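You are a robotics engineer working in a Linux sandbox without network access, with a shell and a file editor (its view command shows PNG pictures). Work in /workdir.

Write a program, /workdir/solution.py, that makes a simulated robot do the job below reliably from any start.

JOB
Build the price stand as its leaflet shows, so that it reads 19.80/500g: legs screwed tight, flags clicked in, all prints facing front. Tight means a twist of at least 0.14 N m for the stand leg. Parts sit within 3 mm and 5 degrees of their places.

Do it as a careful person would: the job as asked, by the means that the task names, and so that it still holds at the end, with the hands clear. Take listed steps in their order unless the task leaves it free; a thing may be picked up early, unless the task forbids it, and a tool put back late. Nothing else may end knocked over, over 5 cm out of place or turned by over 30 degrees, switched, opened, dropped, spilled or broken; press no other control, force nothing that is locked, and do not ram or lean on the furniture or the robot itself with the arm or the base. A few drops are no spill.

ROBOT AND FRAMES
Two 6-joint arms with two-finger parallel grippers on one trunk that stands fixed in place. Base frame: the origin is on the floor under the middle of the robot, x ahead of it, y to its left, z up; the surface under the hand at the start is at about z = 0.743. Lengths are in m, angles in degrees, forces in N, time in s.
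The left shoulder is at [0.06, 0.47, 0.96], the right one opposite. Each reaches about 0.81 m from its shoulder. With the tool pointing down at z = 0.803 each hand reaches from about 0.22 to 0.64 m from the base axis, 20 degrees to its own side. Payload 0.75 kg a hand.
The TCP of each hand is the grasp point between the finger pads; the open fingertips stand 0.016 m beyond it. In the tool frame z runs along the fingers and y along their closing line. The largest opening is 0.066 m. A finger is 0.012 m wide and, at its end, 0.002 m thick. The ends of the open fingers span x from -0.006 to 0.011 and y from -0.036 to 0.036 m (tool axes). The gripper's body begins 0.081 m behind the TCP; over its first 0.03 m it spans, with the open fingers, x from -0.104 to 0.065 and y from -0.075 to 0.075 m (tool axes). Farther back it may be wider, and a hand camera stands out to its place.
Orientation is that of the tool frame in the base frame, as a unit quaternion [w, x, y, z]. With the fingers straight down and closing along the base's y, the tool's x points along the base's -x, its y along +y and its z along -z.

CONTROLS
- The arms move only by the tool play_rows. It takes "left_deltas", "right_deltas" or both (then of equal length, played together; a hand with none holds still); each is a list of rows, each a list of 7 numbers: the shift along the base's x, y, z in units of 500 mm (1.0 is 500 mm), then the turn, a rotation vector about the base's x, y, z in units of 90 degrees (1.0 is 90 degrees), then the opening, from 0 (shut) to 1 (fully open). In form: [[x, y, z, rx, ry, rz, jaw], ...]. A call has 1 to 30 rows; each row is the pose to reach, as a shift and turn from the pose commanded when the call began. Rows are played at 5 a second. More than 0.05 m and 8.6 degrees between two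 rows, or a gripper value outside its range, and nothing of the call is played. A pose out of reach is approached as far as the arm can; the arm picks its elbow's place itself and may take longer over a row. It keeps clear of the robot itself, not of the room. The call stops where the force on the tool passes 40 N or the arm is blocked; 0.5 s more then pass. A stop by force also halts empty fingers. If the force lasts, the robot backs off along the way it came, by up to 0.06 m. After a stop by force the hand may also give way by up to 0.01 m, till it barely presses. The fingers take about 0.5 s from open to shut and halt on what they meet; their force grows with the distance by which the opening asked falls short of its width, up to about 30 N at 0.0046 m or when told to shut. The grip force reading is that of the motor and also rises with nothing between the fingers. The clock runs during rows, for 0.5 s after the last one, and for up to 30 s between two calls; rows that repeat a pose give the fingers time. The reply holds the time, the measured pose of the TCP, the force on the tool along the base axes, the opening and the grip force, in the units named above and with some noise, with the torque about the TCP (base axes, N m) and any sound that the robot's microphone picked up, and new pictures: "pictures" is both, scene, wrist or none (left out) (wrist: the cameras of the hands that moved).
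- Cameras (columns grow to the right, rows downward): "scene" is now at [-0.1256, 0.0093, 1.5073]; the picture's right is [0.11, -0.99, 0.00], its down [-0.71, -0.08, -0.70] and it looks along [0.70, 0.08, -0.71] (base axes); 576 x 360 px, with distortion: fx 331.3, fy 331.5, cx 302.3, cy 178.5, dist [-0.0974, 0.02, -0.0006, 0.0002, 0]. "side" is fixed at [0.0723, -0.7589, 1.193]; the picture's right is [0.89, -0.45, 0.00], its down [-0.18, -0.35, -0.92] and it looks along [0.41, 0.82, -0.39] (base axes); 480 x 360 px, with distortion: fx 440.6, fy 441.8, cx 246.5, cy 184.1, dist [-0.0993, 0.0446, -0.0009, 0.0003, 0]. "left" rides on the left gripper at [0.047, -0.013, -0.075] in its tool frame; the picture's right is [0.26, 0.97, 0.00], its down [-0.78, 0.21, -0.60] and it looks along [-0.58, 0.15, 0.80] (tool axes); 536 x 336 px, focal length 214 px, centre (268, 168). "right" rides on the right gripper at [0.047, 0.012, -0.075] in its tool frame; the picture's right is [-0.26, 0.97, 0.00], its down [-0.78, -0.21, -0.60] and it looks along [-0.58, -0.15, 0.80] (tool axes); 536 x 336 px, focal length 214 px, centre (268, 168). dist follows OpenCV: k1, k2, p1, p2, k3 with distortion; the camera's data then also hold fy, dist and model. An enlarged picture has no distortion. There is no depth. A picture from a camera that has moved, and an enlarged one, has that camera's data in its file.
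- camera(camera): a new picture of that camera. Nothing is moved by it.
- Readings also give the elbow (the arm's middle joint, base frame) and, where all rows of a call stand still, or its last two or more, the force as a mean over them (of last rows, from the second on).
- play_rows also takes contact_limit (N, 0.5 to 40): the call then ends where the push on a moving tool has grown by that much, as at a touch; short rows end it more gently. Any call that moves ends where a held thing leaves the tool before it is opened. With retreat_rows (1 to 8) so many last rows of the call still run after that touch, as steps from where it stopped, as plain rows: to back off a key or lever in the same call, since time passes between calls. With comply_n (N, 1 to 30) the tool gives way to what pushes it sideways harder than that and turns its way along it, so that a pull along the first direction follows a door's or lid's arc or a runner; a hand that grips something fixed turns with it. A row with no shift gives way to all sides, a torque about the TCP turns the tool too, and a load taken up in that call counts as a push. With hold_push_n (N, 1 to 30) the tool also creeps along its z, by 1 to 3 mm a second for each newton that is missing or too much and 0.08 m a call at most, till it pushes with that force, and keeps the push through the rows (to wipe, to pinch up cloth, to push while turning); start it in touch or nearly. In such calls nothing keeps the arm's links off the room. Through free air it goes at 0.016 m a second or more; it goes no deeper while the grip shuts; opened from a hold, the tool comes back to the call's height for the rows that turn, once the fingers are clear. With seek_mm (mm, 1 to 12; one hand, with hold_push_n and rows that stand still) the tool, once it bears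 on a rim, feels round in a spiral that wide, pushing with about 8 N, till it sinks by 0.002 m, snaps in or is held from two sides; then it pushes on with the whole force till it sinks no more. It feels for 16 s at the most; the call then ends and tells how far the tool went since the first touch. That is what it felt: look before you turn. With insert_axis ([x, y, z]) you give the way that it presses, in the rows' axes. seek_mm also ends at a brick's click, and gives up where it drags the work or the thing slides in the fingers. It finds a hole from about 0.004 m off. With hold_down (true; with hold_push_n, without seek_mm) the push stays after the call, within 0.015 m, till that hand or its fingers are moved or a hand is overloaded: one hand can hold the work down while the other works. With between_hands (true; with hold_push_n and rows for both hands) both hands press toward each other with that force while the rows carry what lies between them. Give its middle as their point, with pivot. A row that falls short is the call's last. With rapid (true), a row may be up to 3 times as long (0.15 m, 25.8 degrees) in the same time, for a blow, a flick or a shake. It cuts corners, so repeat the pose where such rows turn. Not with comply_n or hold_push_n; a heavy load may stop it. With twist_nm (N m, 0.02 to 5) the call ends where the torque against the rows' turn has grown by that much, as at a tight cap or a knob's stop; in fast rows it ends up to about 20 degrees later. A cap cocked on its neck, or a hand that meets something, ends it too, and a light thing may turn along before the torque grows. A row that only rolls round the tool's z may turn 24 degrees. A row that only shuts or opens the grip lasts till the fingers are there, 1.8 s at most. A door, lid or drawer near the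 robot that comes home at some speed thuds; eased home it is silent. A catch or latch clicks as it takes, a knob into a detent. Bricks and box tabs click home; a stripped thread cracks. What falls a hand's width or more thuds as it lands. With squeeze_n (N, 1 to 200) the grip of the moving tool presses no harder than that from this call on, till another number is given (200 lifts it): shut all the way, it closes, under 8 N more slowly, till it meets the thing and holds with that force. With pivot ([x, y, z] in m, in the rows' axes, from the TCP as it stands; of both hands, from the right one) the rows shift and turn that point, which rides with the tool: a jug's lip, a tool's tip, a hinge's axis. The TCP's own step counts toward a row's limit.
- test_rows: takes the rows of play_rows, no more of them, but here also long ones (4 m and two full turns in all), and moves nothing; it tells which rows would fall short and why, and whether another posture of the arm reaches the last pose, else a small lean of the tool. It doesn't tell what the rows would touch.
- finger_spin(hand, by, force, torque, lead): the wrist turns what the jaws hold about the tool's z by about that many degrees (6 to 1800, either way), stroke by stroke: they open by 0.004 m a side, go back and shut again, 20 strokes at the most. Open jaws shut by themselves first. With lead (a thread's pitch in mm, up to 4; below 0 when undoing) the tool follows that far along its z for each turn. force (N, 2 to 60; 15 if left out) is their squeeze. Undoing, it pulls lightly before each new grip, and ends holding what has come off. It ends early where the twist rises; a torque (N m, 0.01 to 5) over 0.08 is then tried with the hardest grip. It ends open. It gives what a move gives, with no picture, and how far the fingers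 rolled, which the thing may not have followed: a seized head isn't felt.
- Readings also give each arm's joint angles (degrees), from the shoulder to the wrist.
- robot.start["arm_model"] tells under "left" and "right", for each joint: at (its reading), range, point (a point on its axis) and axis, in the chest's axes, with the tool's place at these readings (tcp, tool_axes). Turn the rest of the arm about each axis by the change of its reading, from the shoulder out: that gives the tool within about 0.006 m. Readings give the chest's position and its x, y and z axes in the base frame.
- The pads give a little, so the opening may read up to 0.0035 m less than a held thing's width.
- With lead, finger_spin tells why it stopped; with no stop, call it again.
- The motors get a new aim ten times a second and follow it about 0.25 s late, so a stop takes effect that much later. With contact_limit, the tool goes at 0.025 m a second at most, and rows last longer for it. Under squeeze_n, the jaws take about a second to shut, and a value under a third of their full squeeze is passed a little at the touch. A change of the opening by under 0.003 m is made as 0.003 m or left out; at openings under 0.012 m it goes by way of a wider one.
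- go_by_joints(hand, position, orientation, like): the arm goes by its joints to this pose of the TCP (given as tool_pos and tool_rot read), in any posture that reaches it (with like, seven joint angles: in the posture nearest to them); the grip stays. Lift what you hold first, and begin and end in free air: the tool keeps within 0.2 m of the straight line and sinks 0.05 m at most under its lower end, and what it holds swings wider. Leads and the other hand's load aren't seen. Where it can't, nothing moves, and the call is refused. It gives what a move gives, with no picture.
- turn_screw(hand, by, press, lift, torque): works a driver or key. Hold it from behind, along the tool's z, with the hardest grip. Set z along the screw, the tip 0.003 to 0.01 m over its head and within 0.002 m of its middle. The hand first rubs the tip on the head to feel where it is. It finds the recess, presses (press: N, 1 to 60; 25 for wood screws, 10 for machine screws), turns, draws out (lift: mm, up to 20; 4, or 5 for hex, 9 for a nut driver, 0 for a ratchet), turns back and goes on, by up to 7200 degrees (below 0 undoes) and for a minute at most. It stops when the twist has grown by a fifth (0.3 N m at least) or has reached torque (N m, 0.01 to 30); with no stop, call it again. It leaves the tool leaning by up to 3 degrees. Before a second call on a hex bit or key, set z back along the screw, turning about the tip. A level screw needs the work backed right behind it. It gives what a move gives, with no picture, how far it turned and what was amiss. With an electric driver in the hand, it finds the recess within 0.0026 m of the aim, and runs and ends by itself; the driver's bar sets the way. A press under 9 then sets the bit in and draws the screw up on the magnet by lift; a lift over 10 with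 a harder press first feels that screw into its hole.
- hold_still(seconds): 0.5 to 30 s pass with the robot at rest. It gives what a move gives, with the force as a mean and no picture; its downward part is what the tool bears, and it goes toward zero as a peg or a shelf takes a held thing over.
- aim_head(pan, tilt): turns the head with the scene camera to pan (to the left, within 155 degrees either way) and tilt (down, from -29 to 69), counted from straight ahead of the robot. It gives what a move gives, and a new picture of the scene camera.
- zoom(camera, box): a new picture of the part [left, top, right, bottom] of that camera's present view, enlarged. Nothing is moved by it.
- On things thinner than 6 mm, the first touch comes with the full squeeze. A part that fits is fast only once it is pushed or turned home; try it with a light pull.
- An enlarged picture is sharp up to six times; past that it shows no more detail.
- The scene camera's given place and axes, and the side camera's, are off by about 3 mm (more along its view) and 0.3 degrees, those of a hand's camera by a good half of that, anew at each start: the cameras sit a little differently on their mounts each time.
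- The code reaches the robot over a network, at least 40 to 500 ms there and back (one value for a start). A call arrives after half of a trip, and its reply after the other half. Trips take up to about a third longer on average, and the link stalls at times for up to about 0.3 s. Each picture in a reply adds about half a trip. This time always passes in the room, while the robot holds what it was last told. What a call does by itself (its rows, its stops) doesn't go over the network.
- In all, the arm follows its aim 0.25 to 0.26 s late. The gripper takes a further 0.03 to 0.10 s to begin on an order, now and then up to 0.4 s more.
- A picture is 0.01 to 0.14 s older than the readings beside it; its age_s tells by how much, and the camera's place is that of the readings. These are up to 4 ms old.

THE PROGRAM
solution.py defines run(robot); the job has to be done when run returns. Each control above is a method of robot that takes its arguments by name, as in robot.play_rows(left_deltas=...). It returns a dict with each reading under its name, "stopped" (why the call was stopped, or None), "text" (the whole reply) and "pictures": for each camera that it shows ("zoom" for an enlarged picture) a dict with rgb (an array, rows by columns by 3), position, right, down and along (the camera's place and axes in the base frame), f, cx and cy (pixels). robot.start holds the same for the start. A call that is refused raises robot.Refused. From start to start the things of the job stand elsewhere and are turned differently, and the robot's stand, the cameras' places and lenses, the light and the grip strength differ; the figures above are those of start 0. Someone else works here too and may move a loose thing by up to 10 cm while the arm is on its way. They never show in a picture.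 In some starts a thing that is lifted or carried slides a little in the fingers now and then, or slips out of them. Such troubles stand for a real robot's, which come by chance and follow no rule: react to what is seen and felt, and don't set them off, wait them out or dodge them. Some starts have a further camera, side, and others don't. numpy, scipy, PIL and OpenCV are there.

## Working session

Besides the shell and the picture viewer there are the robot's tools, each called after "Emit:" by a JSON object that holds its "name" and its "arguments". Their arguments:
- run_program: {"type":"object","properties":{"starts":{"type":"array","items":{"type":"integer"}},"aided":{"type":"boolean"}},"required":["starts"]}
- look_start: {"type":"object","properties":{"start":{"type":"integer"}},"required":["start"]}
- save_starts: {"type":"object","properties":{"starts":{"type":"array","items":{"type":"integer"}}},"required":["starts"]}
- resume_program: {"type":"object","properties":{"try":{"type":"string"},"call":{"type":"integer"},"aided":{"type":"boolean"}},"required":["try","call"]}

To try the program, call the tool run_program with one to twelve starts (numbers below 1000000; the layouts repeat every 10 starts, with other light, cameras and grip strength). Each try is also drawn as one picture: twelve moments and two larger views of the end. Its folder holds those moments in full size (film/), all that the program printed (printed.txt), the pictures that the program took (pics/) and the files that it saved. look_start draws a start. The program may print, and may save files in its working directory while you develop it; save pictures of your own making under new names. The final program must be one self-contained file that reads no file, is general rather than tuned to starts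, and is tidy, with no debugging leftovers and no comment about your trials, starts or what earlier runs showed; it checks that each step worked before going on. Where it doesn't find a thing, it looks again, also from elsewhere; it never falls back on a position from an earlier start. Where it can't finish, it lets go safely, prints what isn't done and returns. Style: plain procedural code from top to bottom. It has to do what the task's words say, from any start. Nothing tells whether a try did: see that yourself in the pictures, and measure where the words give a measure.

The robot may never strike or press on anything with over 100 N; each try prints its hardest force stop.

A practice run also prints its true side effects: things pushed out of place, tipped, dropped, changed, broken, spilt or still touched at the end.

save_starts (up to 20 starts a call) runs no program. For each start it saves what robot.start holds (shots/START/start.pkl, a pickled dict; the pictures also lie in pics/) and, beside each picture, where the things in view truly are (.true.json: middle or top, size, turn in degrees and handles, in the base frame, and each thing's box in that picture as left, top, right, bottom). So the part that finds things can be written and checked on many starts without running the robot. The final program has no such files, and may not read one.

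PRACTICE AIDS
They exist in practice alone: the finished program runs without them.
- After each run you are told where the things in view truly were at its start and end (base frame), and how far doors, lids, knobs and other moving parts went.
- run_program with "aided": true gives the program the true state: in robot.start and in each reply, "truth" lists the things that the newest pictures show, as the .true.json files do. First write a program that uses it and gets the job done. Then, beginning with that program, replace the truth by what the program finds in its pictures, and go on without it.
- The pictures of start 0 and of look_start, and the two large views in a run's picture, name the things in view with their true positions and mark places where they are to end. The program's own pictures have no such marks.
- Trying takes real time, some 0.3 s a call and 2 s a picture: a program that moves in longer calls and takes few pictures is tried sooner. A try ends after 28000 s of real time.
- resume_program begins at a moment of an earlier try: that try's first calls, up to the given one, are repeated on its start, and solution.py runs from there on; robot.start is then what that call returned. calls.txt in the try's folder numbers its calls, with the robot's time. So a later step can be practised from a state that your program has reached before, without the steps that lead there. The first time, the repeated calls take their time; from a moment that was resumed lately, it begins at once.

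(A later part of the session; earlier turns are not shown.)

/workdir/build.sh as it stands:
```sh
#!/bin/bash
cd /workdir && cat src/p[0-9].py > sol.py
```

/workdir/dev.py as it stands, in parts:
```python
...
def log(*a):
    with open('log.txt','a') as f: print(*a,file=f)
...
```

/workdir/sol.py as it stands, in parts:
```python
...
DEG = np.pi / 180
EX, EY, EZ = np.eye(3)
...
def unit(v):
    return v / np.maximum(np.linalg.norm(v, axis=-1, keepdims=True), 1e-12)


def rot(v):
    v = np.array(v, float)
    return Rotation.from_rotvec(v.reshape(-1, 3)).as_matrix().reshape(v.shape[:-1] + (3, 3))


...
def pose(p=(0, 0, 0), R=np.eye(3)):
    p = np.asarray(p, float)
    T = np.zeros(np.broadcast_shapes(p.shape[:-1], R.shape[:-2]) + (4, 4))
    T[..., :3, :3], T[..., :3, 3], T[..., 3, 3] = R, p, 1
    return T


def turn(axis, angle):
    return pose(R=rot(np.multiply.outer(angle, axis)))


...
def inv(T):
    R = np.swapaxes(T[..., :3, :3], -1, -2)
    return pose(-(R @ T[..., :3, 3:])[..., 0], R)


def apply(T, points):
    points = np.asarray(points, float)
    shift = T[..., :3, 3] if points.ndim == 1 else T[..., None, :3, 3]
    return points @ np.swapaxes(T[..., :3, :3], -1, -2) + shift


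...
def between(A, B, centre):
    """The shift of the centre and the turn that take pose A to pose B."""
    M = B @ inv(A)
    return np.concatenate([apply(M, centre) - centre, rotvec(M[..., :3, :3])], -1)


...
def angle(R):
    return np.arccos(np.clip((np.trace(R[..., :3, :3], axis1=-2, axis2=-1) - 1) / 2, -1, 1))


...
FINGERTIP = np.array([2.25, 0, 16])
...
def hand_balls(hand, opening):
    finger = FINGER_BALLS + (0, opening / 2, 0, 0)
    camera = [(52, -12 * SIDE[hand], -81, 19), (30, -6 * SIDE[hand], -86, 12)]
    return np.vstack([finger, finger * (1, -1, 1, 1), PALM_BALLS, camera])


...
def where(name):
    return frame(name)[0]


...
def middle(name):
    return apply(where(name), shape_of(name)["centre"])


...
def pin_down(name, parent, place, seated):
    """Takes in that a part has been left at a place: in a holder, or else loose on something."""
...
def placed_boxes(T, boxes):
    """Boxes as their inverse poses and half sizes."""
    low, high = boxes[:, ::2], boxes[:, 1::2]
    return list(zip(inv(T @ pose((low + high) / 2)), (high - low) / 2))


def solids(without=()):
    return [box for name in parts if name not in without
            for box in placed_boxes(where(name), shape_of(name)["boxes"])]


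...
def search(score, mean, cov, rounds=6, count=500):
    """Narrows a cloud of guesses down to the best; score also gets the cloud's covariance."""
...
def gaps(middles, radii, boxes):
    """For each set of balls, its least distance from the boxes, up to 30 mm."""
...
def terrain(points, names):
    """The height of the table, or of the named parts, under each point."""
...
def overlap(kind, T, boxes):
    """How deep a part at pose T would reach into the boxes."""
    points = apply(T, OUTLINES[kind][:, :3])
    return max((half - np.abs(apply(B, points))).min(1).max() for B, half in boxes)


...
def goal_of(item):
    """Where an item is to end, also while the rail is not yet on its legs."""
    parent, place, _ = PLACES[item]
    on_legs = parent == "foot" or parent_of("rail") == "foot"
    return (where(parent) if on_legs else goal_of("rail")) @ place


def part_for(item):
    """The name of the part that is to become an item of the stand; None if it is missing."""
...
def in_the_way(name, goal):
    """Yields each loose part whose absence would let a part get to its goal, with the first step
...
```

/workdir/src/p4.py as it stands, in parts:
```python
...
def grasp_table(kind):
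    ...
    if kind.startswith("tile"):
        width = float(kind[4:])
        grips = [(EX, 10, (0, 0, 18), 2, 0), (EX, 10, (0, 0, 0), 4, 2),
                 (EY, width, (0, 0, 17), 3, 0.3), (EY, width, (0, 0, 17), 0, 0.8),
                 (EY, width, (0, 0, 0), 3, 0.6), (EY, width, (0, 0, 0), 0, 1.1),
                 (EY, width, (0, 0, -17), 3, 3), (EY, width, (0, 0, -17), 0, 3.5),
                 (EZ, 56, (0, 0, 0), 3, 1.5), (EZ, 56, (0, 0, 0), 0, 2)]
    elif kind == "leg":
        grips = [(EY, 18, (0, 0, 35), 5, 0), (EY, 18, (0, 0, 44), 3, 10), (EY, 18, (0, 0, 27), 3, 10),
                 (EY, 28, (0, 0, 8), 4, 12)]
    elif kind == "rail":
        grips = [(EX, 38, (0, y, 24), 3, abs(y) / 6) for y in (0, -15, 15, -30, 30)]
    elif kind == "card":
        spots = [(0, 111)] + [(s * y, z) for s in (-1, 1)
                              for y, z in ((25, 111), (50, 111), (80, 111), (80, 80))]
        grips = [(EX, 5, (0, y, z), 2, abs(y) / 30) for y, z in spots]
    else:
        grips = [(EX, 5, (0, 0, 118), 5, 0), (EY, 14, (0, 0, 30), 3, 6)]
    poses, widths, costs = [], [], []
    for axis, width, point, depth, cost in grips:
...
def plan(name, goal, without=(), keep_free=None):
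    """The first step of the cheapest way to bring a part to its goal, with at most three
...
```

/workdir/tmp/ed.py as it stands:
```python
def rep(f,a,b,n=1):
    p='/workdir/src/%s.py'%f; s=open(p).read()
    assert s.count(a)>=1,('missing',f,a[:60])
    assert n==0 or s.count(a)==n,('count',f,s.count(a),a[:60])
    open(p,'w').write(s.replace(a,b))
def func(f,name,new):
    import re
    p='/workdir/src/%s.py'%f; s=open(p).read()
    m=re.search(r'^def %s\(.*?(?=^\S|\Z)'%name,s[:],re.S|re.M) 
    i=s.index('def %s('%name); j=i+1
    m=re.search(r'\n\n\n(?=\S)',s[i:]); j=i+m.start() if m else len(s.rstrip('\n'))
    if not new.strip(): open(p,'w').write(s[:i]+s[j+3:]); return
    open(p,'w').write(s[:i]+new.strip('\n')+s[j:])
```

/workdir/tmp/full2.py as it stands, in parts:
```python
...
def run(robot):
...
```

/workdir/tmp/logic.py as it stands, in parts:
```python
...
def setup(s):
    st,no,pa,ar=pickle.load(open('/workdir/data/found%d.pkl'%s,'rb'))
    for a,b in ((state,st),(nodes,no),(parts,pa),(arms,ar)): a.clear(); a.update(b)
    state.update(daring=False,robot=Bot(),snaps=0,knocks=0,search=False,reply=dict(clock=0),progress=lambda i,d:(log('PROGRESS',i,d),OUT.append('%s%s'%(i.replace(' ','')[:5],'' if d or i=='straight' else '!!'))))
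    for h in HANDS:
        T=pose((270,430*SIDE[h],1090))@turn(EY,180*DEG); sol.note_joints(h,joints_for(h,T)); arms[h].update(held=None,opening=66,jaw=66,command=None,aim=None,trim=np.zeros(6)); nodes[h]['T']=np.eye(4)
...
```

```bash
cd /workdir; cat > tmp/a.py <<'EOF'
from logic import *
for kind,t in GRASPS.items():
    own=placed_boxes(np.eye(4),SHAPES[kind]['boxes']); out=[]
    for w,c in sorted(set(zip(t['width'],t['cost']))):
        k=(t['width']==w)&(t['cost']==c); b=hand_balls('left',w)[:2*len(FINGER_BALLS)]
        g=gaps(apply(t['T'][k],b[:,:3]),b[:,3],own); out.append((w,round(c,1),int(k.sum()),int((g<-0.5).sum())))
    print(kind,[tuple(map(float,o)) for o in out])
EOF
timeout 60 ./py tmp/a.py
```

```text
leg [(18.0, 0.0, 72.0, 28.0), (18.0, 10.0, 144.0, 60.0), (28.0, 12.0, 72.0, 0.0)]
rail [(38.0, 0.0, 44.0, 0.0), (38.0, 2.5, 92.0, 0.0), (38.0, 5.0, 94.0, 0.0)]
star [(5.0, 0.0, 62.0, 0.0), (14.0, 6.0, 64.0, 2.0)]
round [(5.0, 0.0, 62.0, 0.0), (14.0, 6.0, 64.0, 2.0)]
card [(5.0, 0.0, 24.0, 0.0), (5.0, 0.8, 68.0, 0.0), (5.0, 1.7, 74.0, 0.0), (5.0, 2.7, 170.0, 0.0)]
tile16 [(10.0, 0.0, 72.0, 0.0), (10.0, 2.0, 72.0, 0.0), (16.0, 0.3, 72.0, 0.0), (16.0, 0.6, 72.0, 0.0), (16.0, 0.8, 72.0, 0.0), (16.0, 1.1, 72.0, 0.0), (16.0, 3.0, 72.0, 0.0), (16.0, 3.5, 72.0, 0.0), (56.0, 1.5, 72.0, 0.0), (56.0, 2.0, 72.0, 0.0)]
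tile30 [(10.0, 0.0, 72.0, 0.0), (10.0, 2.0, 72.0, 0.0), (30.0, 0.3, 72.0, 0.0), (30.0, 0.6, 72.0, 0.0), (30.0, 0.8, 72.0, 0.0), (30.0, 1.1, 72.0, 0.0), (30.0, 3.0, 72.0, 0.0), (30.0, 3.5, 72.0, 0.0), (56.0, 1.5, 72.0, 0.0), (56.0, 2.0, 72.0, 0.0)]
tile44 [(10.0, 0.0, 72.0, 0.0), (10.0, 2.0, 72.0, 0.0), (44.0, 0.3, 72.0, 0.0), (44.0, 0.6, 72.0, 0.0), (44.0, 0.8, 72.0, 0.0), (44.0, 1.1, 72.0, 0.0), (44.0, 3.0, 72.0, 0.0), (44.0, 3.5, 72.0, 0.0), (56.0, 1.5, 72.0, 0.0), (56.0, 2.0, 72.0, 0.0)]
```

```bash
cd /workdir/tmp; cat > e.py <<'EOF'
from ed import *
rep('p4','''        grips = [(EY, 18, (0, 0, 35), 5, 0), (EY, 18, (0, 0, 44), 3, 10), (EY, 18, (0, 0, 27), 3, 10),
                 (EY, 28, (0, 0, 8), 4, 12)]''','''        grips = [(EY, 18, (0, 0, 35), 5, 0), (EY, 18, (0, 0, 44), 3, 10), (EY, 28, (0, 0, 8), 4, 12)]''')
EOF
python3 e.py; cd ..; (timeout 500 ./py tmp/lay3.py 0 80 > tmp/o1.txt &  sleep 3; timeout 500 ./py tmp/lay3.py 1 150 > tmp/o2.txt; wait); cat tmp/o1.txt tmp/o2.txt
```

```text
34 move rail [  52. -170.   12.] [0.86 0.5 ]
31 move round [-111.  -25.   12.] [ 0.82 -0.56]
33 move round [-109.   -7.   12.] [-0.01 -0.99]
36 move rail [ 33. -10.  12.] [-0.26  0.96]
32 never [  -0. -121.   12.] [-0.93 -0.34]
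39 move round [-130.  -18.   12.] [ 0.65 -0.75]
35 move star [-121.   25.   12.] [0.99 0.08]
36 move star [-98.  41.  12.] [-0.32 -0.94]
Counter({'all': 80, 'direct': 65, 'directD': 7, 'move round': 3, 'move rail': 2, 'move star': 2, 'never': 1}) 95.38139247894287
30 move star [-96.  16.  12.] [-0.23  0.97]
30 move round [-90. -42.  12.] [-0.19  0.98]
39 move round [-124.   -8.   12.] [ 0.13 -0.99]
38 move star [-144.   32.   12.] [ 0.51 -0.86]
36 never [-60. 119.  12.] [-0.93 -0.34]
33 move rail [ 47. -21.  12.] [ 0.29 -0.95]
32 move rail [ 41. -48.  12.] [0.32 0.94]
39 move round [-121.  -28.   12.] [-0.99  0.11]
34 move rail [  43. -170.   12.] [0.86 0.5 ]
39 never [-85.  71.  12.] [0.23 0.97]
33 move round [-127.  -12.   12.] [ 0.01 -0.99]
38 move round [-101.  -18.   12.] [-0.38  0.92]
36 move star [-108.    2.   12.] [-0.24 -0.96]
31 never [ 49. 179.  12.] [-0.99  0.02]
38 never [-79.   1.  12.] [0.08 0.99]
32 move rail [ 45. -55.  12.] [-0.03  0.99]
30 never [-29. 182.  12.] [0.99 0.11]
36 move rail [ 34. -98.  12.] [-0.41 -0.91]
Counter({'all': 150, 'direct': 125, 'directD': 7, 'move round': 5, 'never': 5, 'move rail': 5, 'move star': 3}) 146.9220368862152
```

```bash
cd /workdir; cat tmp/x10.py; cat tmp/full.py; cat > tmp/lay4.py <<'EOF'
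"""dropped tiles once the rail is on: is there a way on"""
from logic import *
import collections
os.chdir('/workdir/tmp/w/t'); r=np.random.default_rng(int(sys.argv[1])); C=collections.Counter()
def drop(n,kind,lo,hi):
    w=float(kind[4:])
    while True:
        p=np.array([r.uniform(lo[0],hi[0]),r.uniform(lo[1],hi[1]),0]); way='F' if r.random()<0.8 else 'E'
        T=pose(p)@turn(EZ,r.uniform(0,7))@(up(5)@turn(EY,r.choice([90,-90])*DEG) if way=='F' else up(w/2)@turn(EX,r.choice([90,-90])*DEG))
        z=terrain(np.vstack([apply(T,SHAPES[kind]['corners']*0.6),p]),['board','foot'])
        if np.ptp(z)>0.1: continue
        T=up(z.max()+0.2)@T
        if overlap(kind,T,solids([n]))<0.1: return T,way
def stage(s,item):
    setup(s)
    for it in PLACES:
        if it==item: break
        n=part_for(it); parent,place,_=PLACES[it]
        if it.endswith('leg'): place=place@up(-5)
        sol.pin_down(n,parent,place,True); nodes[n]['T']=place.copy()
if __name__=='__main__':
    t=time.time()
    while C['all']<int(sys.argv[2]):
        s=int(r.integers(30,40)); item=r.choice(list(POCKETS)); stage(s,item); n=part_for(item); kind=parts[n]['kind']
        nodes[n]['T'],way=drop(n,kind,(-150,-200),(110,200)); nodes[n]['parent']='board'; parts[n]['seated']=False; C['all']+=1
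        res='never'
        for daring in (False,True):
            state['daring']=daring
            if plan(n,goal_of(item)): res='direct'+'D'*daring; break
        else:
            for other,step in in_the_way(n,goal_of(item)): res='move '+parts[other]['kind']; break
        C[res]+=1
        if 'direct' not in res: print(s,item,way,res,middle(n).round(0),where(n)[:2,2].round(2),flush=True)
    print(C,time.time()-t)
EOF
(timeout 500 ./py tmp/lay4.py 0 50 > tmp/o1.txt 2>&1 &  sleep 3; timeout 500 ./py tmp/lay4.py 1 50 > tmp/o2.txt 2>&1; wait); cat tmp/o1.txt tmp/o2.txt
```

```text
import sys; sys.path.insert(0,'/workdir')
from dev import *
import traceback
def run(robot):
    hooks(); rec=Rec(robot); now=robot.start
    rec.start=pickle.load(open('/workdir/shots/254/start.pkl','rb')); orig=sol.begin
    def begin(r): orig(r); sol.note(now); state['progress']=progress
    sol.begin=begin; sv=sol.survey
    def extra(n): parts[n].update({"prints": np.zeros((len(TILES), 4)), "failed grasps": [], "failed places": []})
    def survey(least=0):
        if 'foot' not in parts:
            put_part('foot','foot',pose((-24.5,0,0))@turn(EZ,-0.3*DEG),SLIDING); extra('foot')
            for k,y in enumerate((80,-80)):
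                n='leg %d'%k; T=pose((0,y,12.5)); put_part(n,'leg',where('foot')@T,LOOSE*0.3); pin_down(n,'foot',T,True); extra(n)
        return sv(least)
    sol.survey=survey
    try:
        ok=sol.get_ready(rec); progress('ready',ok)
        for item in ('rail','yuan','one'): print(item,sol.fit(item))
        for h in HANDS: sol.park(h)
    except Exception: log(traceback.format_exc()); print(traceback.format_exc()[-600:]); checkpoint('crash')
    dump_parts()
import sys; sys.path.insert(0,'/workdir')
from dev import *
import traceback
def run(robot):
    hooks(); rec=Rec(robot); orig=sol.begin
    def begin(r): orig(r); state['progress']=progress
    sol.begin=begin
    ready=sol.get_ready
    def get_ready(r):
        ok=ready(r); progress('ready',ok); return ok
    sol.get_ready=get_ready
    try: sol.run(rec)
    except Exception: log(traceback.format_exc()); print(traceback.format_exc()[-600:]); checkpoint('crash')
    dump_parts()
39 yuan E never [ 64. -34.  15.] [ 0.07 -1.  ]
36 yuan E move tile30 [-107.  -42.   15.] [ 0.71 -0.71]
37 eight F move star [-100.   10.    5.] [-0.81 -0.58]
37 one F move tile30 [-47. 149.   5.] [0.99 0.1 ]
38 eight E never [ 107. -127.   15.] [0.63 0.78]
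34 zero E move star [ 7. 62. 27.] [-0.44  0.9 ]
35 weight E move card [93. 74. 22.] [-0.01 -1.  ]
36 eight E never [-3. -6. 27.] [ 0.57 -0.82]
31 eight F never [55. 23.  5.] [0.72 0.69]
38 yuan E never [-48. -13.  27.] [1.   0.05]
35 zero E never [47. 77. 15.] [-0.5  -0.87]
36 eight E move star [-119.    2.   15.] [ 1.   -0.05]
33 yuan F never [-0. 11. 17.] [0.25 0.97]
Counter({'all': 50, 'direct': 25, 'directD': 12, 'never': 7, 'move star': 3, 'move tile30': 2, 'move card': 1}) 326.6917531490326
34 one F never [-44.  20.  17.] [-0.53  0.85]
38 eight F never [ 78. -11.   5.] [-1.   -0.05]
37 nine F never [80. 64.  5.] [-0.62  0.79]
38 one E move tile16 [  66. -175.   15.] [ 0.91 -0.41]
32 nine F move star [-83. 105.   5.] [0.62 0.78]
38 eight E move card [71. 42. 15.] [-0.96  0.3 ]
30 one E never [-42. -15.  27.] [0.8 0.6]
36 weight E never [-40.  30.  34.] [ 0.06 -1.  ]
38 eight F move star [-50.  24.  17.] [-0.18  0.98]
38 nine F move star [-22.   9.  17.] [0.8 0.6]
32 nine F move round [-105.   -6.    5.] [0.34 0.94]
36 point F move round [-99.  -9.   5.] [0.4  0.92]
32 eight E move round [-44. -80.  27.] [-0.12  0.99]
35 yuan F move round [-109.  -90.    5.] [0.99 0.17]
Counter({'all': 50, 'direct': 28, 'directD': 8, 'never': 5, 'move round': 4, 'move star': 3, 'move tile16': 1, 'move card': 1}) 391.6617240905762
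```

```bash
cd /workdir; cat > tmp/a.py <<'EOF'
import glob,re
n=0
for f in sorted(glob.glob('/workdir/runs/0[2-9]*/log.txt')):
    L=open(f).read().split('\n'); run=f.split('/')[-2]
    if int(run[:3])<26: continue
    n+=1; g=0; last=''
    for i,l in enumerate(L):
        m=re.match(r'#+ \d+ t=\d+ grip (.*?) \{.*width=(\d+)',l)
        if m: g+=1; last=m.group(1)+' w'+m.group(2)
        if 'left the tool' in l:
            nxt=[x for x in L[i:i+3] if 'move' in x]
            print(run,'grip#',g,last,l.split()[1],l.split('row')[1][:4] if 'row' in l else '',nxt[0][nxt[0].find('open'):][:60] if nxt else '')
print(n)
EOF
python3 tmp/a.py; grep -l "left the tool" runs/0{32,42,43,47,48}_*/calls.txt; head -5 runs/047_start240/calls.txt
```

```text
026_start131 grip# 2 leg 0 w18 95  6 ( open 0.0 [  80.9  175.3  186.3  132.7    1.3 -120.8] inhand 
026_start131 grip# 5 leg 1 w18 255  10  open 0.0 [  14.6 -119.8   49.3   73.8   74.2  -65.9] inhand 
026_start133 grip# 11 tile30 7 w30 586  7 ( open 0.0 [ 62.4 138.8  39.6 -40.1  82.3  33.6] inhand [  17.
027_start148 grip# 1 leg 0 w18 53  6 ( open 0.0 [-132.4  170.5   47.8   -2.1   96.3    0.8] inhand 
033_start166 grip# 3 rail w38 274  6 ( open 0.0 [ 87.8  -0.5  33.7  -0.  -16.7  -5.7] inhand [ -4.1
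037_start198 grip# 1 leg 1 w18 59  5 ( open 0.0 [-116.7  140.   112.1   -1.9   96.     1.6] inhand 
045_start238 grip# 7 rail w38 537  16  open 0.0 [-79.1  50.6 201.2   1.8  -1.  -16.6] inhand [  -1.
046_start223 grip# 1 tile30 4 w30 533  6 ( open 0.0 [-205.   139.    25.2 -117.4   17.2  118.4] inhand 
052_start255 grip# 6 rail w38 374  5 ( open 0.0 [56.4  2.1 78.7 -0.3 -6.4 -0.9] inhand [  -0.9   -4
054_start261 grip# 9 tile30 6 w30 487  21  open 0.0 [120.  160.1  21.5 -69.6  69.1  69.8] inhand [  2.9
054_start267 grip# 1 leg 0 w18 63  22  open 0.0 [-89.5 110.3 146.7   5.7   1.8 -77.7] inhand [-20.8
79
1 1.0 s go_by_joints
2 2.6 s play_rows
3 3.0 s zoom
4 7.4 s play_rows
5 8.7 s go_by_joints
```

```bash
cd /workdir; cat > tmp/a.py <<'EOF'
import glob,re
from dev import *
n=0; import collections; C=collections.Counter()
for f in sorted(glob.glob('/workdir/runs/0[2-9]*/log.txt')):
    L=open(f).read().split('\n'); run=f.split('/')[-2]
    if int(run[:3])<26: continue
    g=0; carries=[]
    for i,l in enumerate(L):
        m=re.match(r'#+ \d+ t=\d+ grip (.*?) \{.*width=(\d+)',l)
        if m: g+=1; carries.append([g,m.group(1).split()[0]+' w'+m.group(2),[],''])
        m=re.search(r'inhand \[(.*?)\]',l)
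        if m and carries:
            v=np.array(m.group(1).split(),float); carries[-1][2].append(pose(v[:3],rot(v[3:]*DEG)))
        if 'left the tool' in l and carries: carries[-1][3]='OUT'
    out=[]
    for g,name,Ts,o in carries:
        if len(Ts)<1: continue
        C[name]+=1
        A,B=Ts[0],Ts[min(len(Ts)-1,3)]
        if angle(inv(A)@B)>2.5: continue
        d=between(A,B,FINGERTIP-6*EZ)
        if np.linalg.norm(d[:3])>3.5 or np.linalg.norm(d[3:])>7*DEG or o: out.append('#%d %s %s dx%.0f dz%.0f ry%.0f'%(g,name,o,d[0],d[2],d[4]/DEG))
    if out: print(run,' | '.join(out))
print(C)
EOF
./py tmp/a.py
```

```text
026_start130 #4 rail w38  dx0 dz2 ry1 | #7 tile30 w30  dx-3 dz2 ry-1 | #17 card w5  dx-17 dz1 ry0 | #21 tile30 w30  dx-4 dz5 ry3
026_start131 #2 leg w18 OUT dx0 dz-1 ry-0 | #5 leg w18 OUT dx0 dz-0 ry0 | #8 rail w38  dx-0 dz2 ry1
026_start132 #5 rail w38  dx-0 dz4 ry-0 | #8 tile30 w10  dx-0 dz4 ry-1 | #22 star w5  dx1 dz-4 ry-2 | #26 tile30 w10  dx-1 dz4 ry3
026_start133 #3 rail w38  dx-1 dz3 ry0 | #11 tile30 w30 OUT dx-0 dz-0 ry0
026_start134 #7 rail w38  dx-0 dz2 ry0 | #9 tile30 w10  dx-1 dz7 ry1 | #10 tile30 w56  dx0 dz-0 ry0 | #14 tile16 w10  dx-2 dz3 ry-3
026_start135 #6 rail w38  dx-1 dz2 ry1
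026_start136 #3 rail w38  dx0 dz2 ry0 | #12 tile30 w30  dx2 dz3 ry-3 | #15 card w5  dx-3 dz4 ry-1 | #16 star w5  dx0 dz5 ry-0
026_start138 #5 rail w38  dx2 dz4 ry2 | #17 tile44 w10  dx-2 dz3 ry0 | #23 tile30 w30  dx-0 dz1 ry-9
027_start137 #3 rail w38  dx0 dz1 ry-0
027_start139 #2 leg w18  dx-3 dz3 ry1 | #3 rail w38  dx-0 dz3 ry0 | #11 tile44 w10  dx-1 dz4 ry1
027_start140 #4 rail w38  dx-0 dz3 ry1
027_start141 #5 rail w38  dx-1 dz-1 ry-0 | #11 tile30 w30  dx3 dz3 ry-1
027_start142 #6 rail w38  dx0 dz-4 ry-0 | #15 card w5  dx-5 dz4 ry-1
027_start143 #3 rail w38  dx-1 dz-1 ry1
027_start148 #1 leg w18 OUT dx-0 dz0 ry0
028_start144 #6 rail w38  dx-0 dz2 ry0 | #9 tile30 w56  dx0 dz-1 ry1
028_start145 #6 rail w38  dx0 dz3 ry1
028_start149 #3 rail w38  dx-0 dz3 ry0
028_start150 #4 rail w38  dx0 dz2 ry0
028_start153 #3 rail w38  dx-1 dz3 ry1
028_start156 #3 rail w38  dx0 dz3 ry1
028_start158 #13 tile16 w10  dx-2 dz4 ry-1 | #15 tile30 w10  dx1 dz4 ry0 | #17 tile30 w30  dx3 dz3 ry2
028_start168 #6 rail w38  dx0 dz3 ry1
033_start161 #5 rail w38  dx0 dz5 ry0
033_start162 #5 rail w38  dx-0 dz5 ry0
033_start163 #3 rail w38  dx0 dz3 ry-0
033_start164 #6 rail w38  dx-0 dz4 ry0 | #7 tile30 w10  dx-0 dz7 ry1 | #9 tile30 w56  dx0 dz-0 ry0 | #16 tile44 w10  dx-1 dz4 ry0
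033_start165 #6 rail w38  dx-0 dz3 ry1
033_start166 #3 rail w38 OUT dx-0 dz0 ry0 | #4 rail w38  dx-1 dz5 ry1 | #12 tile30 w10  dx-1 dz4 ry0 | #13 round w5  dx-1 dz6 ry0 | #19 card w5  dx-9 dz9 ry-12
033_start169 #3 rail w38  dx-1 dz3 ry-0 | #7 tile16 w16  dx-2 dz4 ry6 | #9 tile30 w10  dx-0 dz4 ry1
033_start178 #5 rail w38  dx0 dz2 ry-0 | #18 card w5  dx0 dz-1 ry-7 | #19 star w5  dx0 dz7 ry0
037_start167 #3 rail w38  dx0 dz-0 ry0 | #11 tile44 w10  dx-1 dz4 ry1 | #15 round w5  dx-0 dz6 ry0
037_start170 #4 rail w38  dx-0 dz0 ry0
037_start171 #5 rail w38  dx-1 dz4 ry0
037_start173 #3 rail w38  dx0 dz3 ry0 | #10 tile30 w30  dx0 dz-4 ry0
037_start175 #6 rail w38  dx0 dz3 ry0
037_start176 #3 rail w38  dx0 dz4 ry1
037_start188 #6 rail w38  dx-0 dz2 ry0 | #13 tile16 w10  dx-2 dz3 ry0
037_start198 #1 leg w18 OUT dx0 dz-0 ry0 | #6 rail w38  dx-0 dz5 ry-0 | #18 tile44 w10  dx-2 dz5 ry0
044_start218 #6 rail w38  dx-1 dz1 ry0
044_start219 #1 leg w18  dx1 dz-2 ry1 | #7 rail w38  dx-0 dz-2 ry0
045_start220 #4 rail w38  dx-1 dz4 ry1
045_start221 #5 rail w38  dx-0 dz2 ry1 | #15 tile30 w10  dx-0 dz5 ry0
045_start223 #3 rail w38  dx-1 dz2 ry1 | #7 tile30 w10  dx-2 dz5 ry-1
045_start225 #6 rail w38  dx-0 dz2 ry1
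045_start229 #3 rail w38  dx-0 dz4 ry0
045_start238 #7 rail w38 OUT dx-0 dz0 ry0
045_start239 #3 rail w38  dx-1 dz4 ry0 | #7 tile16 w16  dx0 dz1 ry8
046_start223 #1 tile30 w30 OUT dx0 dz0 ry0 | #2 tile30 w30  dx6 dz-1 ry0
052_start252 #5 rail w38  dx-0 dz3 ry-0
052_start255 #6 rail w38 OUT dx0 dz2 ry0 | #7 rail w38  dx-0 dz1 ry-0 | #20 card w5  dx3 dz-2 ry0
052_start256 #3 rail w38  dx0 dz-2 ry1 | #4 tile30 w30  dx-4 dz4 ry-0 | #12 tile30 w30  dx0 dz0 ry-0
052_start257 #3 rail w38  dx-0 dz1 ry0
052_start260 #4 leg w18  dx-0 dz16 ry-0 | #5 rail w38  dx0 dz3 ry1
052_start264 #6 rail w38  dx-1 dz4 ry0 | #9 tile30 w56  dx0 dz-0 ry1 | #13 tile16 w10  dx-2 dz4 ry0
052_start268 #5 rail w38  dx-0 dz2 ry0
052_start274 #6 rail w38  dx0 dz3 ry0 | #9 tile30 w56  dx0 dz-1 ry0
054_start261 #5 rail w38  dx-0 dz4 ry0 | #9 tile30 w30 OUT dx0 dz0 ry-0 | #12 tile30 w10  dx-0 dz5 ry1 | #14 tile16 w10  dx-2 dz3 ry7
054_start262 #5 rail w38  dx-0 dz2 ry1
054_start263 #3 rail w38  dx0 dz3 ry1
054_start265 #8 rail w38  dx-1 dz2 ry0
054_start266 #3 rail w38  dx0 dz-1 ry0
054_start267 #1 leg w18 OUT dx-0 dz1 ry-0
054_start269 #3 rail w38  dx-0 dz3 ry1 | #12 card w5  dx-4 dz4 ry-0
054_start278 #5 rail w38  dx-0 dz3 ry0
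Counter({'tile30 w10': 395, 'leg w18': 185, 'tile30 w30': 164, 'star w5': 131, 'round w5': 130, 'rail w38': 78, 'card w5': 73, 'tile44 w10': 73, 'tile16 w10': 67, 'tile30 w56': 29, 'tile16 w16': 22})
```

```bash
cd /workdir; cat > tmp/a.py <<'EOF'
import glob,re
from dev import *
rows=[]
for f in sorted(glob.glob('/workdir/runs/0[2-9]*/log.txt')):
    L=open(f).read().split('\n'); run=f.split('/')[-2]
    if int(run[:3])<26: continue
    g=0; carries=[]
    for i,l in enumerate(L):
        m=re.match(r'#+ \d+ t=\d+ grip (.*?) \{.*width=(\d+)',l)
        if m: g+=1; carries.append([g,m.group(1).split()[0],[],'',[],[]])
        m=re.search(r'open (\S+) \[(.*?)\] inhand \[(.*?)\]',l)
        if m and carries:
            for k,j in ((3,2),(2,5)):
                v=np.array(m.group(k).split(),float); carries[-1][j].append(pose(v[:3],rot(v[3:]*DEG)))
            carries[-1][4].append(float(m.group(1)))
        if 'left the tool' in l and carries: carries[-1][3]='OUT'
    for g,name,Ts,o,op,W in carries:
        if name!='leg' or not Ts or abs(W[0][2,2])>0.5: continue
        def depth(T):
            a=T[:3,2]; n=unit(np.cross(a,EY)); n*=np.sign(n[2])
            return max((np.array([x,0,16.3])-T[:3,3])@n for x in(-2.5,7))
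        rows.append('%s#%d%s a%.0f d%s o%s'%(run[9:],g,o,np.degrees(np.arccos(-Ts[0][2,2])),'/'.join('%.1f'%depth(T) for T in Ts[:3]),'/'.join('%.1f'%x for x in op[:3])))
print(len(rows)); print('\n'.join('   '.join(r.ljust(48) for r in rows[i:i+2]) for i in range(0,len(rows),2)))
EOF
./py tmp/a.py
```

```text
131
130#1 a100 d6.3/6.5/6.4 o16.3/16.3/16.3            130#2 a60 d6.6/6.8/6.4 o16.3/16.3/16.3          
131#1 a100 d5.7/5.8/5.7 o16.3/16.3/16.3            131#2OUT a60 d7.2/7.8 o16.3/0.0                 
131#3 a60 d7.7/7.7/7.3 o16.3/16.3/16.3             131#4 a100 d5.5/5.3/5.8 o16.3/16.3/16.3         
131#5OUT a50 d6.2 o0.0                             131#6 a100 d6.7/6.9/6.6 o16.3/16.3/16.3         
131#7 a50 d6.3/6.5/6.6 o16.3/16.3/16.3             132#1 a90 d5.2/5.8/5.4 o16.6/16.6/16.6          
132#2 a60 d6.7/7.1/6.9 o16.4/16.4/16.4             132#4 a60 d6.0/6.0/5.9 o16.4/16.4/16.4          
134#4 a90 d4.6/4.6/4.5 o16.6/16.6/16.6             134#5 a50 d7.5/7.7/7.6 o16.6/16.6/16.6          
135#2 a120 d6.7/7.0/7.3 o16.4/16.4/16.4            135#3 a50 d7.4/7.5/7.5 o16.4/16.4/16.4          
136#1 a50 d6.6/6.4/6.0 o16.2/16.2/16.2             138#1 a100 d5.7/5.6/5.7 o16.3/16.3/16.3         
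138#2 a60 d6.7/6.2/6.0 o16.3/16.3/16.3             137#1 a40 d5.9/5.3/5.3 o16.4/16.4/16.4          
139#1 a60 d7.3/7.5/7.1 o16.3/16.3/16.3             139#2 a50 d6.9/6.8/6.8 o16.3/16.3/16.3          
140#1 a100 d6.2/5.9/5.9 o16.4/16.4/16.4            140#2 a60 d7.1/7.2/6.9 o16.4/16.4/16.4          
141#1 a100 d5.8/5.8/5.8 o16.6/16.6/16.6            141#2 a60 d6.9/6.7/6.8 o16.3/16.3/16.3          
141#3 a100 d5.9/6.0/6.4 o16.6/16.3/16.3            141#4 a50 d6.5/6.7/6.8 o16.3/16.3/16.3          
142#1 a90 d4.7/4.8/4.5 o16.7/16.7/16.7             142#2 a60 d7.0/7.3/6.5 o16.3/16.3/16.3          
142#4 a60 d7.6/7.5/7.5 o16.7/16.7/16.7             146#1 a50 d6.2/5.9/6.0 o16.6/16.6/16.6          
148#1OUT a100 d5.2 o0.0                            148#2 a100 d6.4/6.2/6.3 o16.5/16.5/16.5         
148#3 a60 d8.1/7.6/7.4 o16.5/16.5/16.5             144#4 a90 d4.5/4.6/4.5 o16.5/16.5/16.5          
144#5 a50 d7.7/7.4/7.3 o16.5/16.5/16.5             145#2 a120 d7.5/7.4/7.5 o16.2/16.5/16.5         
145#3 a50 d6.9/7.1/7.2 o16.5/16.5/16.5             149#1 a60 d7.5/7.3/7.1 o16.4/16.4/16.4          
149#2 a50 d7.3/7.2/7.3 o16.5/16.5/16.5             150#1 a100 d5.7/6.0/5.9 o16.6/16.6/16.6         
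150#2 a60 d7.8/7.9/7.4 o16.6/16.3/16.3             156#1 a50 d6.4/6.4/6.4 o16.4/16.4/16.4          
158#1 a100 d5.4/5.4/5.5 o16.5/16.5/16.5            158#2 a60 d7.5/7.7/7.3 o16.3/16.3/16.3          
168#1 a100 d5.1/5.0/5.1 o16.5/16.5/16.5            168#2 a60 d6.2/6.6/6.3 o16.2/16.2/16.2          
161#1 a100 d6.6/6.9/6.9 o16.4/16.4/16.4            161#2 a60 d7.0/7.4/7.2 o16.4/16.4/16.4          
161#3 a100 d5.7/5.5/5.8 o16.4/16.4/16.4            161#4 a50 d6.0/6.4/6.4 o16.4/16.4/16.4          
162#1 a90 d4.6/5.2/4.9 o16.5/16.5/16.5             162#2 a60 d6.8/7.1/7.0 o16.5/16.5/16.5          
162#4 a60 d7.5/7.4/7.5 o16.5/16.2/16.2             164#4 a90 d6.3/6.4/6.4 o16.6/16.3/16.3          
164#5 a50 d7.1/7.3/7.3 o16.6/16.3/16.3             165#2 a120 d8.2/8.3/8.5 o16.5/16.5/16.5         
165#3 a50 d6.0/6.5/6.6 o16.5/16.5/16.5             166#1 a50 d6.2/5.9/5.8 o16.3/16.3/16.3          
169#1 a60 d8.1/7.8/7.7 o16.6/16.6/16.6             169#2 a50 d7.6/7.6/7.6 o16.6/16.6/16.6          
178#1 a100 d5.6/5.6/5.5 o16.6/16.3/16.3            178#2 a60 d6.7/7.1/7.1 o16.6/16.3/16.3          
167#1 a40 d7.0/6.9/7.0 o16.3/16.3/16.3             170#1 a100 d5.7/5.7/5.7 o16.4/16.4/16.4         
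170#2 a60 d6.7/6.7/6.5 o16.5/16.5/16.5             171#1 a100 d5.8/5.9/5.9 o16.5/16.5/16.5         
171#2 a60 d7.2/7.2/6.4 o16.4/16.3/16.3             171#3 a100 d6.5/6.3/6.6 o16.5/16.5/16.5         
171#4 a50 d6.8/7.3/7.1 o16.5/16.4/16.4             175#2 a120 d7.9/8.1/8.5 o16.7/16.7/16.7         
175#3 a60 d7.6/7.9/7.6 o16.5/16.5/16.5             176#1 a50 d7.3/7.5/7.4 o16.6/16.4/16.4          
188#1 a100 d6.2/6.3/6.3 o16.5/16.5/16.5            188#2 a60 d7.3/7.7/7.6 o16.5/16.5/16.5          
198#1OUT a100 d4.5/4.7 o16.4/0.0                   198#2 a70 d6.7/6.8/6.4 o16.4/16.4/16.4          
218#1 a100 d5.6/6.0/6.0 o16.6/16.5/16.5            218#2 a60 d7.2/7.0/6.8 o16.5/16.5/16.5          
219#1 a60 d4.1/4.5/5.7 o16.4/16.4/16.4             219#2 a50 d7.3/7.1/7.2 o16.4/16.4/16.4          
220#1 a100 d6.1/6.2/6.0 o16.5/16.5/16.5            220#2 a60 d7.4/7.6/7.3 o16.5/16.3/16.3          
221#1 a100 d7.4/7.3/7.4 o16.3/16.3/16.3            221#2 a60 d6.9/7.2/6.8 o16.7/16.3/16.3          
221#3 a100 d5.8/5.7/6.0 o16.7/16.7/16.7            221#4 a50 d7.5/7.6/7.5 o16.7/16.3/16.3          
225#1 a110 d5.6/6.0/5.9 o16.5/16.5/16.5            225#2 a70 d6.6/6.5/6.6 o16.5/16.5/16.5          
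225#3 a60 d7.4/7.3/7.1 o16.5/16.5/16.5             228#2 a100 d5.6/5.5/5.5 o16.6/16.6/16.6         
228#3 a60 d7.2/7.4/7.4 o16.6/16.3/16.3             229#1 a60 d7.1/7.0/6.6 o16.4/16.4/16.4          
229#2 a50 d6.5/6.4/6.4 o16.4/16.4/16.4             238#2 a100 d5.9/6.2/6.1 o16.6/16.6/16.6         
238#3 a60 d7.1/7.1/7.1 o16.6/16.6/16.6             239#1 a60 d6.0/5.9/5.6 o16.5/16.5/16.5          
239#2 a50 d7.3/6.9/6.1 o16.2/16.2/16.2             252#1 a90 d4.8/5.7/5.2 o16.5/16.5/16.5          
252#2 a60 d7.1/7.3/7.0 o16.4/16.4/16.4             252#4 a50 d6.7/6.5/6.7 o16.5/16.5/16.5          
255#2 a120 d5.9/6.0/6.3 o16.5/16.5/16.5            255#3 a50 d6.6/6.5/6.5 o16.5/16.5/16.5          
256#1 a50 d7.3/7.2/7.1 o16.3/16.3/16.3             257#1 a40 d6.4/6.5/6.4 o16.3/16.3/16.3          
260#2 a100 d5.7/5.6/5.5 o16.4/16.4/16.4            260#3 a60 d7.0/7.3/7.4 o16.6/16.6/16.6          
264#4 a90 d6.1/6.0/6.0 o16.3/16.3/16.3             264#5 a50 d7.3/7.1/7.1 o16.3/16.3/16.3          
268#2 a100 d6.0/6.0/5.9 o16.4/16.4/16.4            268#3 a60 d7.6/8.0/7.9 o16.4/16.4/16.4          
274#4 a90 d5.8/6.1/6.0 o16.5/16.5/16.5             274#5 a50 d6.8/7.2/7.2 o16.2/16.2/16.5          
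261#1 a100 d6.0/6.0/6.0 o16.6/16.6/16.6            261#2 a60 d6.6/6.8/6.8 o16.6/16.6/16.6          
261#3 a100 d6.5/6.7/6.9 o16.6/16.6/16.6            261#4 a50 d7.0/7.4/7.2 o16.6/16.6/16.6          
262#1 a90 d4.8/5.0/4.9 o16.6/16.6/16.6             262#2 a60 d7.2/7.3/7.2 o16.4/16.4/16.4          
262#4 a50 d6.9/7.3/7.5 o16.2/16.1/16.1             265#1 a110 d7.3/7.1/7.1 o16.5/16.5/16.5         
265#2 a90 d6.1/6.2/6.2 o16.5/16.5/16.5             265#3 a70 d6.1/6.6/6.6 o16.5/16.5/16.5          
265#4 a60 d7.2/6.9/6.7 o16.5/16.5/16.5             266#1 a50 d6.2/6.4/6.3 o16.3/16.3/16.3          
267#1OUT a40 d7.1/6.8 o16.5/0.0                    269#1 a60 d5.9/5.9/5.8 o16.5/16.5/16.5          
269#2 a50 d6.7/6.5/6.5 o16.5/16.2/16.2             278#2 a100 d7.1/7.2/7.0 o16.6/16.4/16.4         
278#3 a60 d6.6/6.8/6.9 o16.4/16.4/16.4          
```

```bash
cd /workdir; cat > tmp/a.py <<'EOF'
from lay4 import *
t0=dict(GRASPS['rail'])
for s in range(30,40):
    stage(s,'rail'); out=[]
    for d in (0,4,8,12,16):
        GRASPS['rail']=dict(t0,T=up(-d)@t0['T'])
        p=plan('rail',goal_of('rail'))
        if p:
            sk=angle(inv(p['tool'])@p['square'])/DEG; g=inv(where('rail'))@p['square']
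            out.append('%d: c%.1f sk%.0f tilt%.0f y%.0f %s'%(d,p['cost'],sk,np.degrees(np.arccos(-g[2,2])),apply(g,FINGERTIP)[1],'F'*p['final']))
        else: out.append('%d: none'%d)
    print(s,six(where('rail'))[[0,1,5]].round(),' | '.join(out),flush=True)
EOF
timeout 550 ./py tmp/a.py; grep -h "plan rail\|grip rail\|put rail" -A1 runs/045_start238/log.txt | head -30
```

```text
## 459 t=814 plan rail [-27.3   2.3  62.    0.    0.   -1.8]
## 459 plan -> None cpu 1
--
### 459 t=814 plan rail [-27.3   2.3  62.    0.    0.   -1.8] [card star round tile30 3]
### 459 plan -> {hand=left tool=[  75.4  -21.    33.6  118.  -109.9   40.8] width=38 cost=7.56 target=[-15. 150.   0.  -0.  -0. -90.] final=False} cpu 0
### 459 t=814 plan rail [-27.3   2.3  62.    0.    0.   -1.8] [card]
### 459 plan -> None cpu 1
### 459 t=814 plan rail [-27.3   2.3  62.    0.    0.   -1.8] [star]
### 459 plan -> None cpu 1
### 459 t=814 plan rail [-27.3   2.3  62.    0.    0.   -1.8] [round]
### 459 plan -> None cpu 1
### 459 t=814 plan rail [-27.3   2.3  62.    0.    0.   -1.8] [tile30 3]
### 459 plan -> None cpu 1
### 459 t=814 plan rail [-27.3   2.3  62.    0.    0.   -1.8] [tile16]
### 459 plan -> None cpu 1
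### 459 t=814 plan rail [-27.3   2.3  62.    0.    0.   -1.8] [tile30 2]
### 459 plan -> {hand=left tool=[  73.8  -21.2   33.3  122.6 -109.9   49.8] width=38 cost=9.29 target=[-15. 150.   0.  -0.  -0. -90.] final=False} cpu 1
--
## 488 t=855 plan rail [-27.4   2.3  62.    0.    0.   -1.8]
## 488 plan -> {hand=left tool=[  73.8  -21.2   33.3  122.6 -109.9   49.8] width=38 cost=9.29 target=[-15. 150.   0.  -0.  -0. -90.] final=False} cpu 1
## 488 t=855 grip rail {hand=left tool=[  73.8  -21.2   33.3  122.6 -109.9   49.8] width=38 cost=9.29 target=[-15. 150.   0.  -0.  -0. -90.] final=False} <function carry_out.<locals>.<lambda> at 0x7f1df7363ec0>
  move 489 left 21 miss [ 0.9  1.5 -0.7] open 46.8  trim [0. 0. 0.] 
--
## 502 t=875 plan rail [-27.4   2.3  62.    0.    0.   -1.8]
## 502 plan -> {hand=left tool=[  72.   -20.7   61.2  121.6 -111.9   48.5] width=38 cost=7.09 target=[-15. 150.   0.  -0.  -0. -90.] final=False} cpu 0
## 502 t=875 put rail board [-15. 150.   0.  -0.  -0. -90.] 0
  move 504 left 52 miss [-0.4 -1.3 -1.8] open 38.5 [-15.9 149.3  17.8   0.    0.4 -90.1] inhand [-10.7   1.3  31.2 107.1 110.3  24.6] trim [0. 0. 0.] 
--
## 518 t=905 plan rail [-27.4   2.2  62.    0.    0.   -1.8]
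## 518 plan -> {hand=left tool=[ -11.   149.8   36.3    0.2 -170.     0.1] width=38 cost=0.08 target=[-27.4   2.2  62.    0.    0.   -1.8] final=True} cpu 0Traceback (most recent call last):
  File "/workdir/tmp/a.py", line 1, in <module>
    from lay4 import *
  File "/workdir/tmp/lay4.py", line 4, in <module>
    os.chdir('/workdir/tmp/w/t'); r=np.random.default_rng(int(sys.argv[1])); C=collections.Counter()
                                                              ~~~~~~~~^^^
IndexError: list index out of range
```

```bash
cd /workdir; timeout 550 ./py tmp/a.py 0
```

```text
30 [80.  0.  0.] 0: c4.1 sk18 tilt20 y1 F | 4: c4.1 sk18 tilt20 y1 F | 8: c4.8 sk18 tilt30 y1 F | 12: c11.1 sk18 tilt40 y17 F | 16: none
31 [80.  0.  0.] 0: c4.1 sk18 tilt20 y1 F | 4: c4.2 sk18 tilt20 y1 F | 8: c4.8 sk18 tilt30 y1 F | 12: c11.2 sk18 tilt40 y17 F | 16: none
32 [80.  0. -0.] 0: c3.7 sk18 tilt20 y-1 F | 4: c3.7 sk18 tilt20 y-1 F | 8: c4.4 sk18 tilt20 y-1 F | 12: c10.7 sk18 tiltnan y15 F | 16: none
33 [80.  0.  0.] 0: c4.0 sk18 tilt20 y1 F | 4: c4.0 sk18 tilt20 y1 F | 8: c4.7 sk18 tilt30 y2 F | 12: c11.2 sk18 tilt40 y17 F | 16: none
34 [80.  0.  0.] 0: c3.4 sk18 tilt10 y-1 F | 4: c3.4 sk18 tilt10 y-1 F | 8: c4.0 sk18 tiltnan y-0 F | 12: c6.3 sk18 tiltnan y-0 F | 16: none
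35 [80. -0. -0.] 0: c3.4 sk18 tilt10 y1 F | 4: c3.4 sk18 tilt10 y1 F | 8: c3.9 sk18 tilt0 y-0 F | 12: c13.6 sk18 tilt0 y-30 F | 16: none
36 [80.  0. -0.] 0: c4.1 sk18 tilt20 y1 F | 4: c4.2 sk18 tilt20 y1 F | 8: c4.9 sk18 tilt30 y2 F | 12: none | 16: none
37 [ 56. -11.  -1.] 0: c2.0 sk10 tilt30 y2 F | 4: c2.1 sk10 tilt30 y2 F | 8: c2.2 sk10 tilt20 y1 F | 12: c3.2 sk10 tilt30 y2 F | 16: c7.8 sk0 tilt30 y-14 F
38 [  77.  -29. -179.] 0: c9.7 sk18 tilt30 y1  | 4: c9.8 sk18 tilt30 y2  | 8: c10.4 sk18 tilt30 y2  | 12: c18.2 sk18 tilt40 y32  | 16: none
39 [80.  0.  0.] 0: c3.4 sk18 tilt10 y-1 F | 4: c3.4 sk18 tilt10 y-1 F | 8: c4.1 sk18 tilt10 y-1 F | 12: c6.4 sk18 tilt0 y-0 F | 16: none/workdir/tmp/a.py:10: RuntimeWarning: invalid value encountered in arccos
  out.append('%d: c%.1f sk%.0f tilt%.0f y%.0f %s'%(d,p['cost'],sk,np.degrees(np.arccos(-g[2,2])),apply(g,FINGERTIP)[1],'F'*p['final']))
```

```bash
cd /workdir/tmp; cat > e.py <<'EOF'
from ed import *
rep('p4','''        grips = [(EY, 18, (0, 0, 35), 5, 0), (EY, 18, (0, 0, 44), 3, 10), (EY, 28, (0, 0, 8), 4, 12)]''','''        grips = [(EY, 18, (0, 0, 35), 5, 0), (EY, 18, (0, 0, 44), 4, 12),
                 (EY, 28, (0, 0, 8), 4, 12)]''')
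rep('p4','''        grips = [(EX, 38, (0, y, 24), 3, abs(y) / 6) for y in (0, -15, 15, -30, 30)]''','''        grips = [(EX, 38, (0, y, z), 3, abs(y) / 6 + cost) for y in (0, -15, 15, -30, 30)
                 for z, cost in ((19, 0), (24, 1.5))]''')
EOF
python3 e.py; cd ..; ./build.sh; (timeout 560 ./py tmp/logic.py 30 31 32 33 34 > tmp/o1.txt 2>&1 & sleep 3; timeout 560 ./py tmp/logic.py 35 36 37 38 39 > tmp/o2.txt 2>&1; wait); cat tmp/o1.txt tmp/o2.txt; for s in 30 31 32 33 34 35 36 37 38 39; do echo $s $(grep -o "grip leg.*width=[0-9]* cost=[0-9.]*\|grip rail.*width=[0-9]* cost=[0-9.]*" tmp/w/$s/log.txt | sed 's/{.*width=//; s/grip //' | tr '\n' ';'); done
```

```text
30 l l w0.2 w0.3 leftl r w0.2 w0.3 right r rail r r r yuan r one r nine r point l r eight l r r zero l weigh r card l G3/14 star r G3/28 round l r click S strai [] 35s
31 l l w0.2 w0.3 leftl r r w0.2 w0.3 right r rail r l yuan r l l l l one r nine r point l eight r zero l weigh r card l G3/14 star r G3/28 round l r click S strai [] 68s
32 l l w0.2 w0.3 leftl r r w0.2 w0.3 right l rail r yuan l one r r nine r point l l eight r zero l weigh l card l G3/14 star r G3/28 round l r click S strai [] 27s
33 l w0.2 w0.3 leftl r w0.2 w0.3 right r rail r r yuan l one r nine r point r l l l eight r r r r zero l weigh r card l G3/14 star r G3/28 round l r click S strai [] 97s
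34 l w0.2 w0.3 leftl r r r w0.2 w0.3 right r l rail l yuan l one r r l nine r l point l eight r zero l weigh l card l G3/14 star r G3/28 round l r click S strai [] 51s
35 r l r w0.2 w0.3 leftl r w0.2 w0.3 right r r rail r yuan l l one r r r nine r point r eight r zero l r weigh r card l G3/14 star r G3/30 round l r click S strai [] 39s
36 l w0.2 w0.3 leftl r w0.2 w0.3 right r rail r r yuan l one l nine r point l eight r r r zero l weigh r card l G3/14 star r G3/28 round l r click S strai [] 36s
37 l w0.2 w0.3 leftl r w0.2 w0.3 right r rail r yuan l one r nine r point l l eight r zero l r weigh r card l G3/14 star r G3/32 round l r click S strai [] 19s
38 r l l w0.2 w0.3 leftl r w0.2 w0.3 right l l rail r l yuan l one l nine r l point l eight r r r zero l weigh l card l G3/14 star r G3/28 round l r click S strai [] 39s
39 l w0.2 w0.3 leftl r w0.2 w0.3 right l rail l yuan l one r nine r l point l eight r zero l weigh l card l G3/14 star r G3/28 round l r click S strai [] 16s
30 leg 1 18 cost=11.35;leg 1 18 cost=5.34;leg 0 18 cost=0.00;rail 38 cost=4.13;
31 leg 0 18 cost=10.91;leg 0 18 cost=5.13;leg 1 18 cost=10.54;leg 1 18 cost=3.99;rail 38 cost=4.19;
32 leg 1 18 cost=9.86;leg 1 18 cost=4.19;leg 0 18 cost=27.92;leg 0 18 cost=21.60;rail 38 cost=3.75;
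33 leg 0 18 cost=0.01;leg 1 18 cost=0.00;rail 38 cost=4.03;
34 leg 1 18 cost=0.00;leg 0 18 cost=28.79;leg 0 18 cost=21.99;rail 38 cost=3.42;
35 leg 0 18 cost=9.69;leg 0 18 cost=3.14;leg 1 18 cost=0.00;rail 38 cost=3.39;
36 leg 1 18 cost=2.47;leg 0 18 cost=0.00;rail 38 cost=4.19;
37 leg 0 18 cost=3.33;leg 1 18 cost=0.04;rail 38 cost=2.08;
38 leg 0 18 cost=9.08;leg 0 18 cost=3.01;leg 1 18 cost=0.67;rail 38 cost=9.83;rail 38 cost=0.63;
39 leg 0 18 cost=4.30;leg 1 18 cost=1.54;rail 38 cost=3.45;
```

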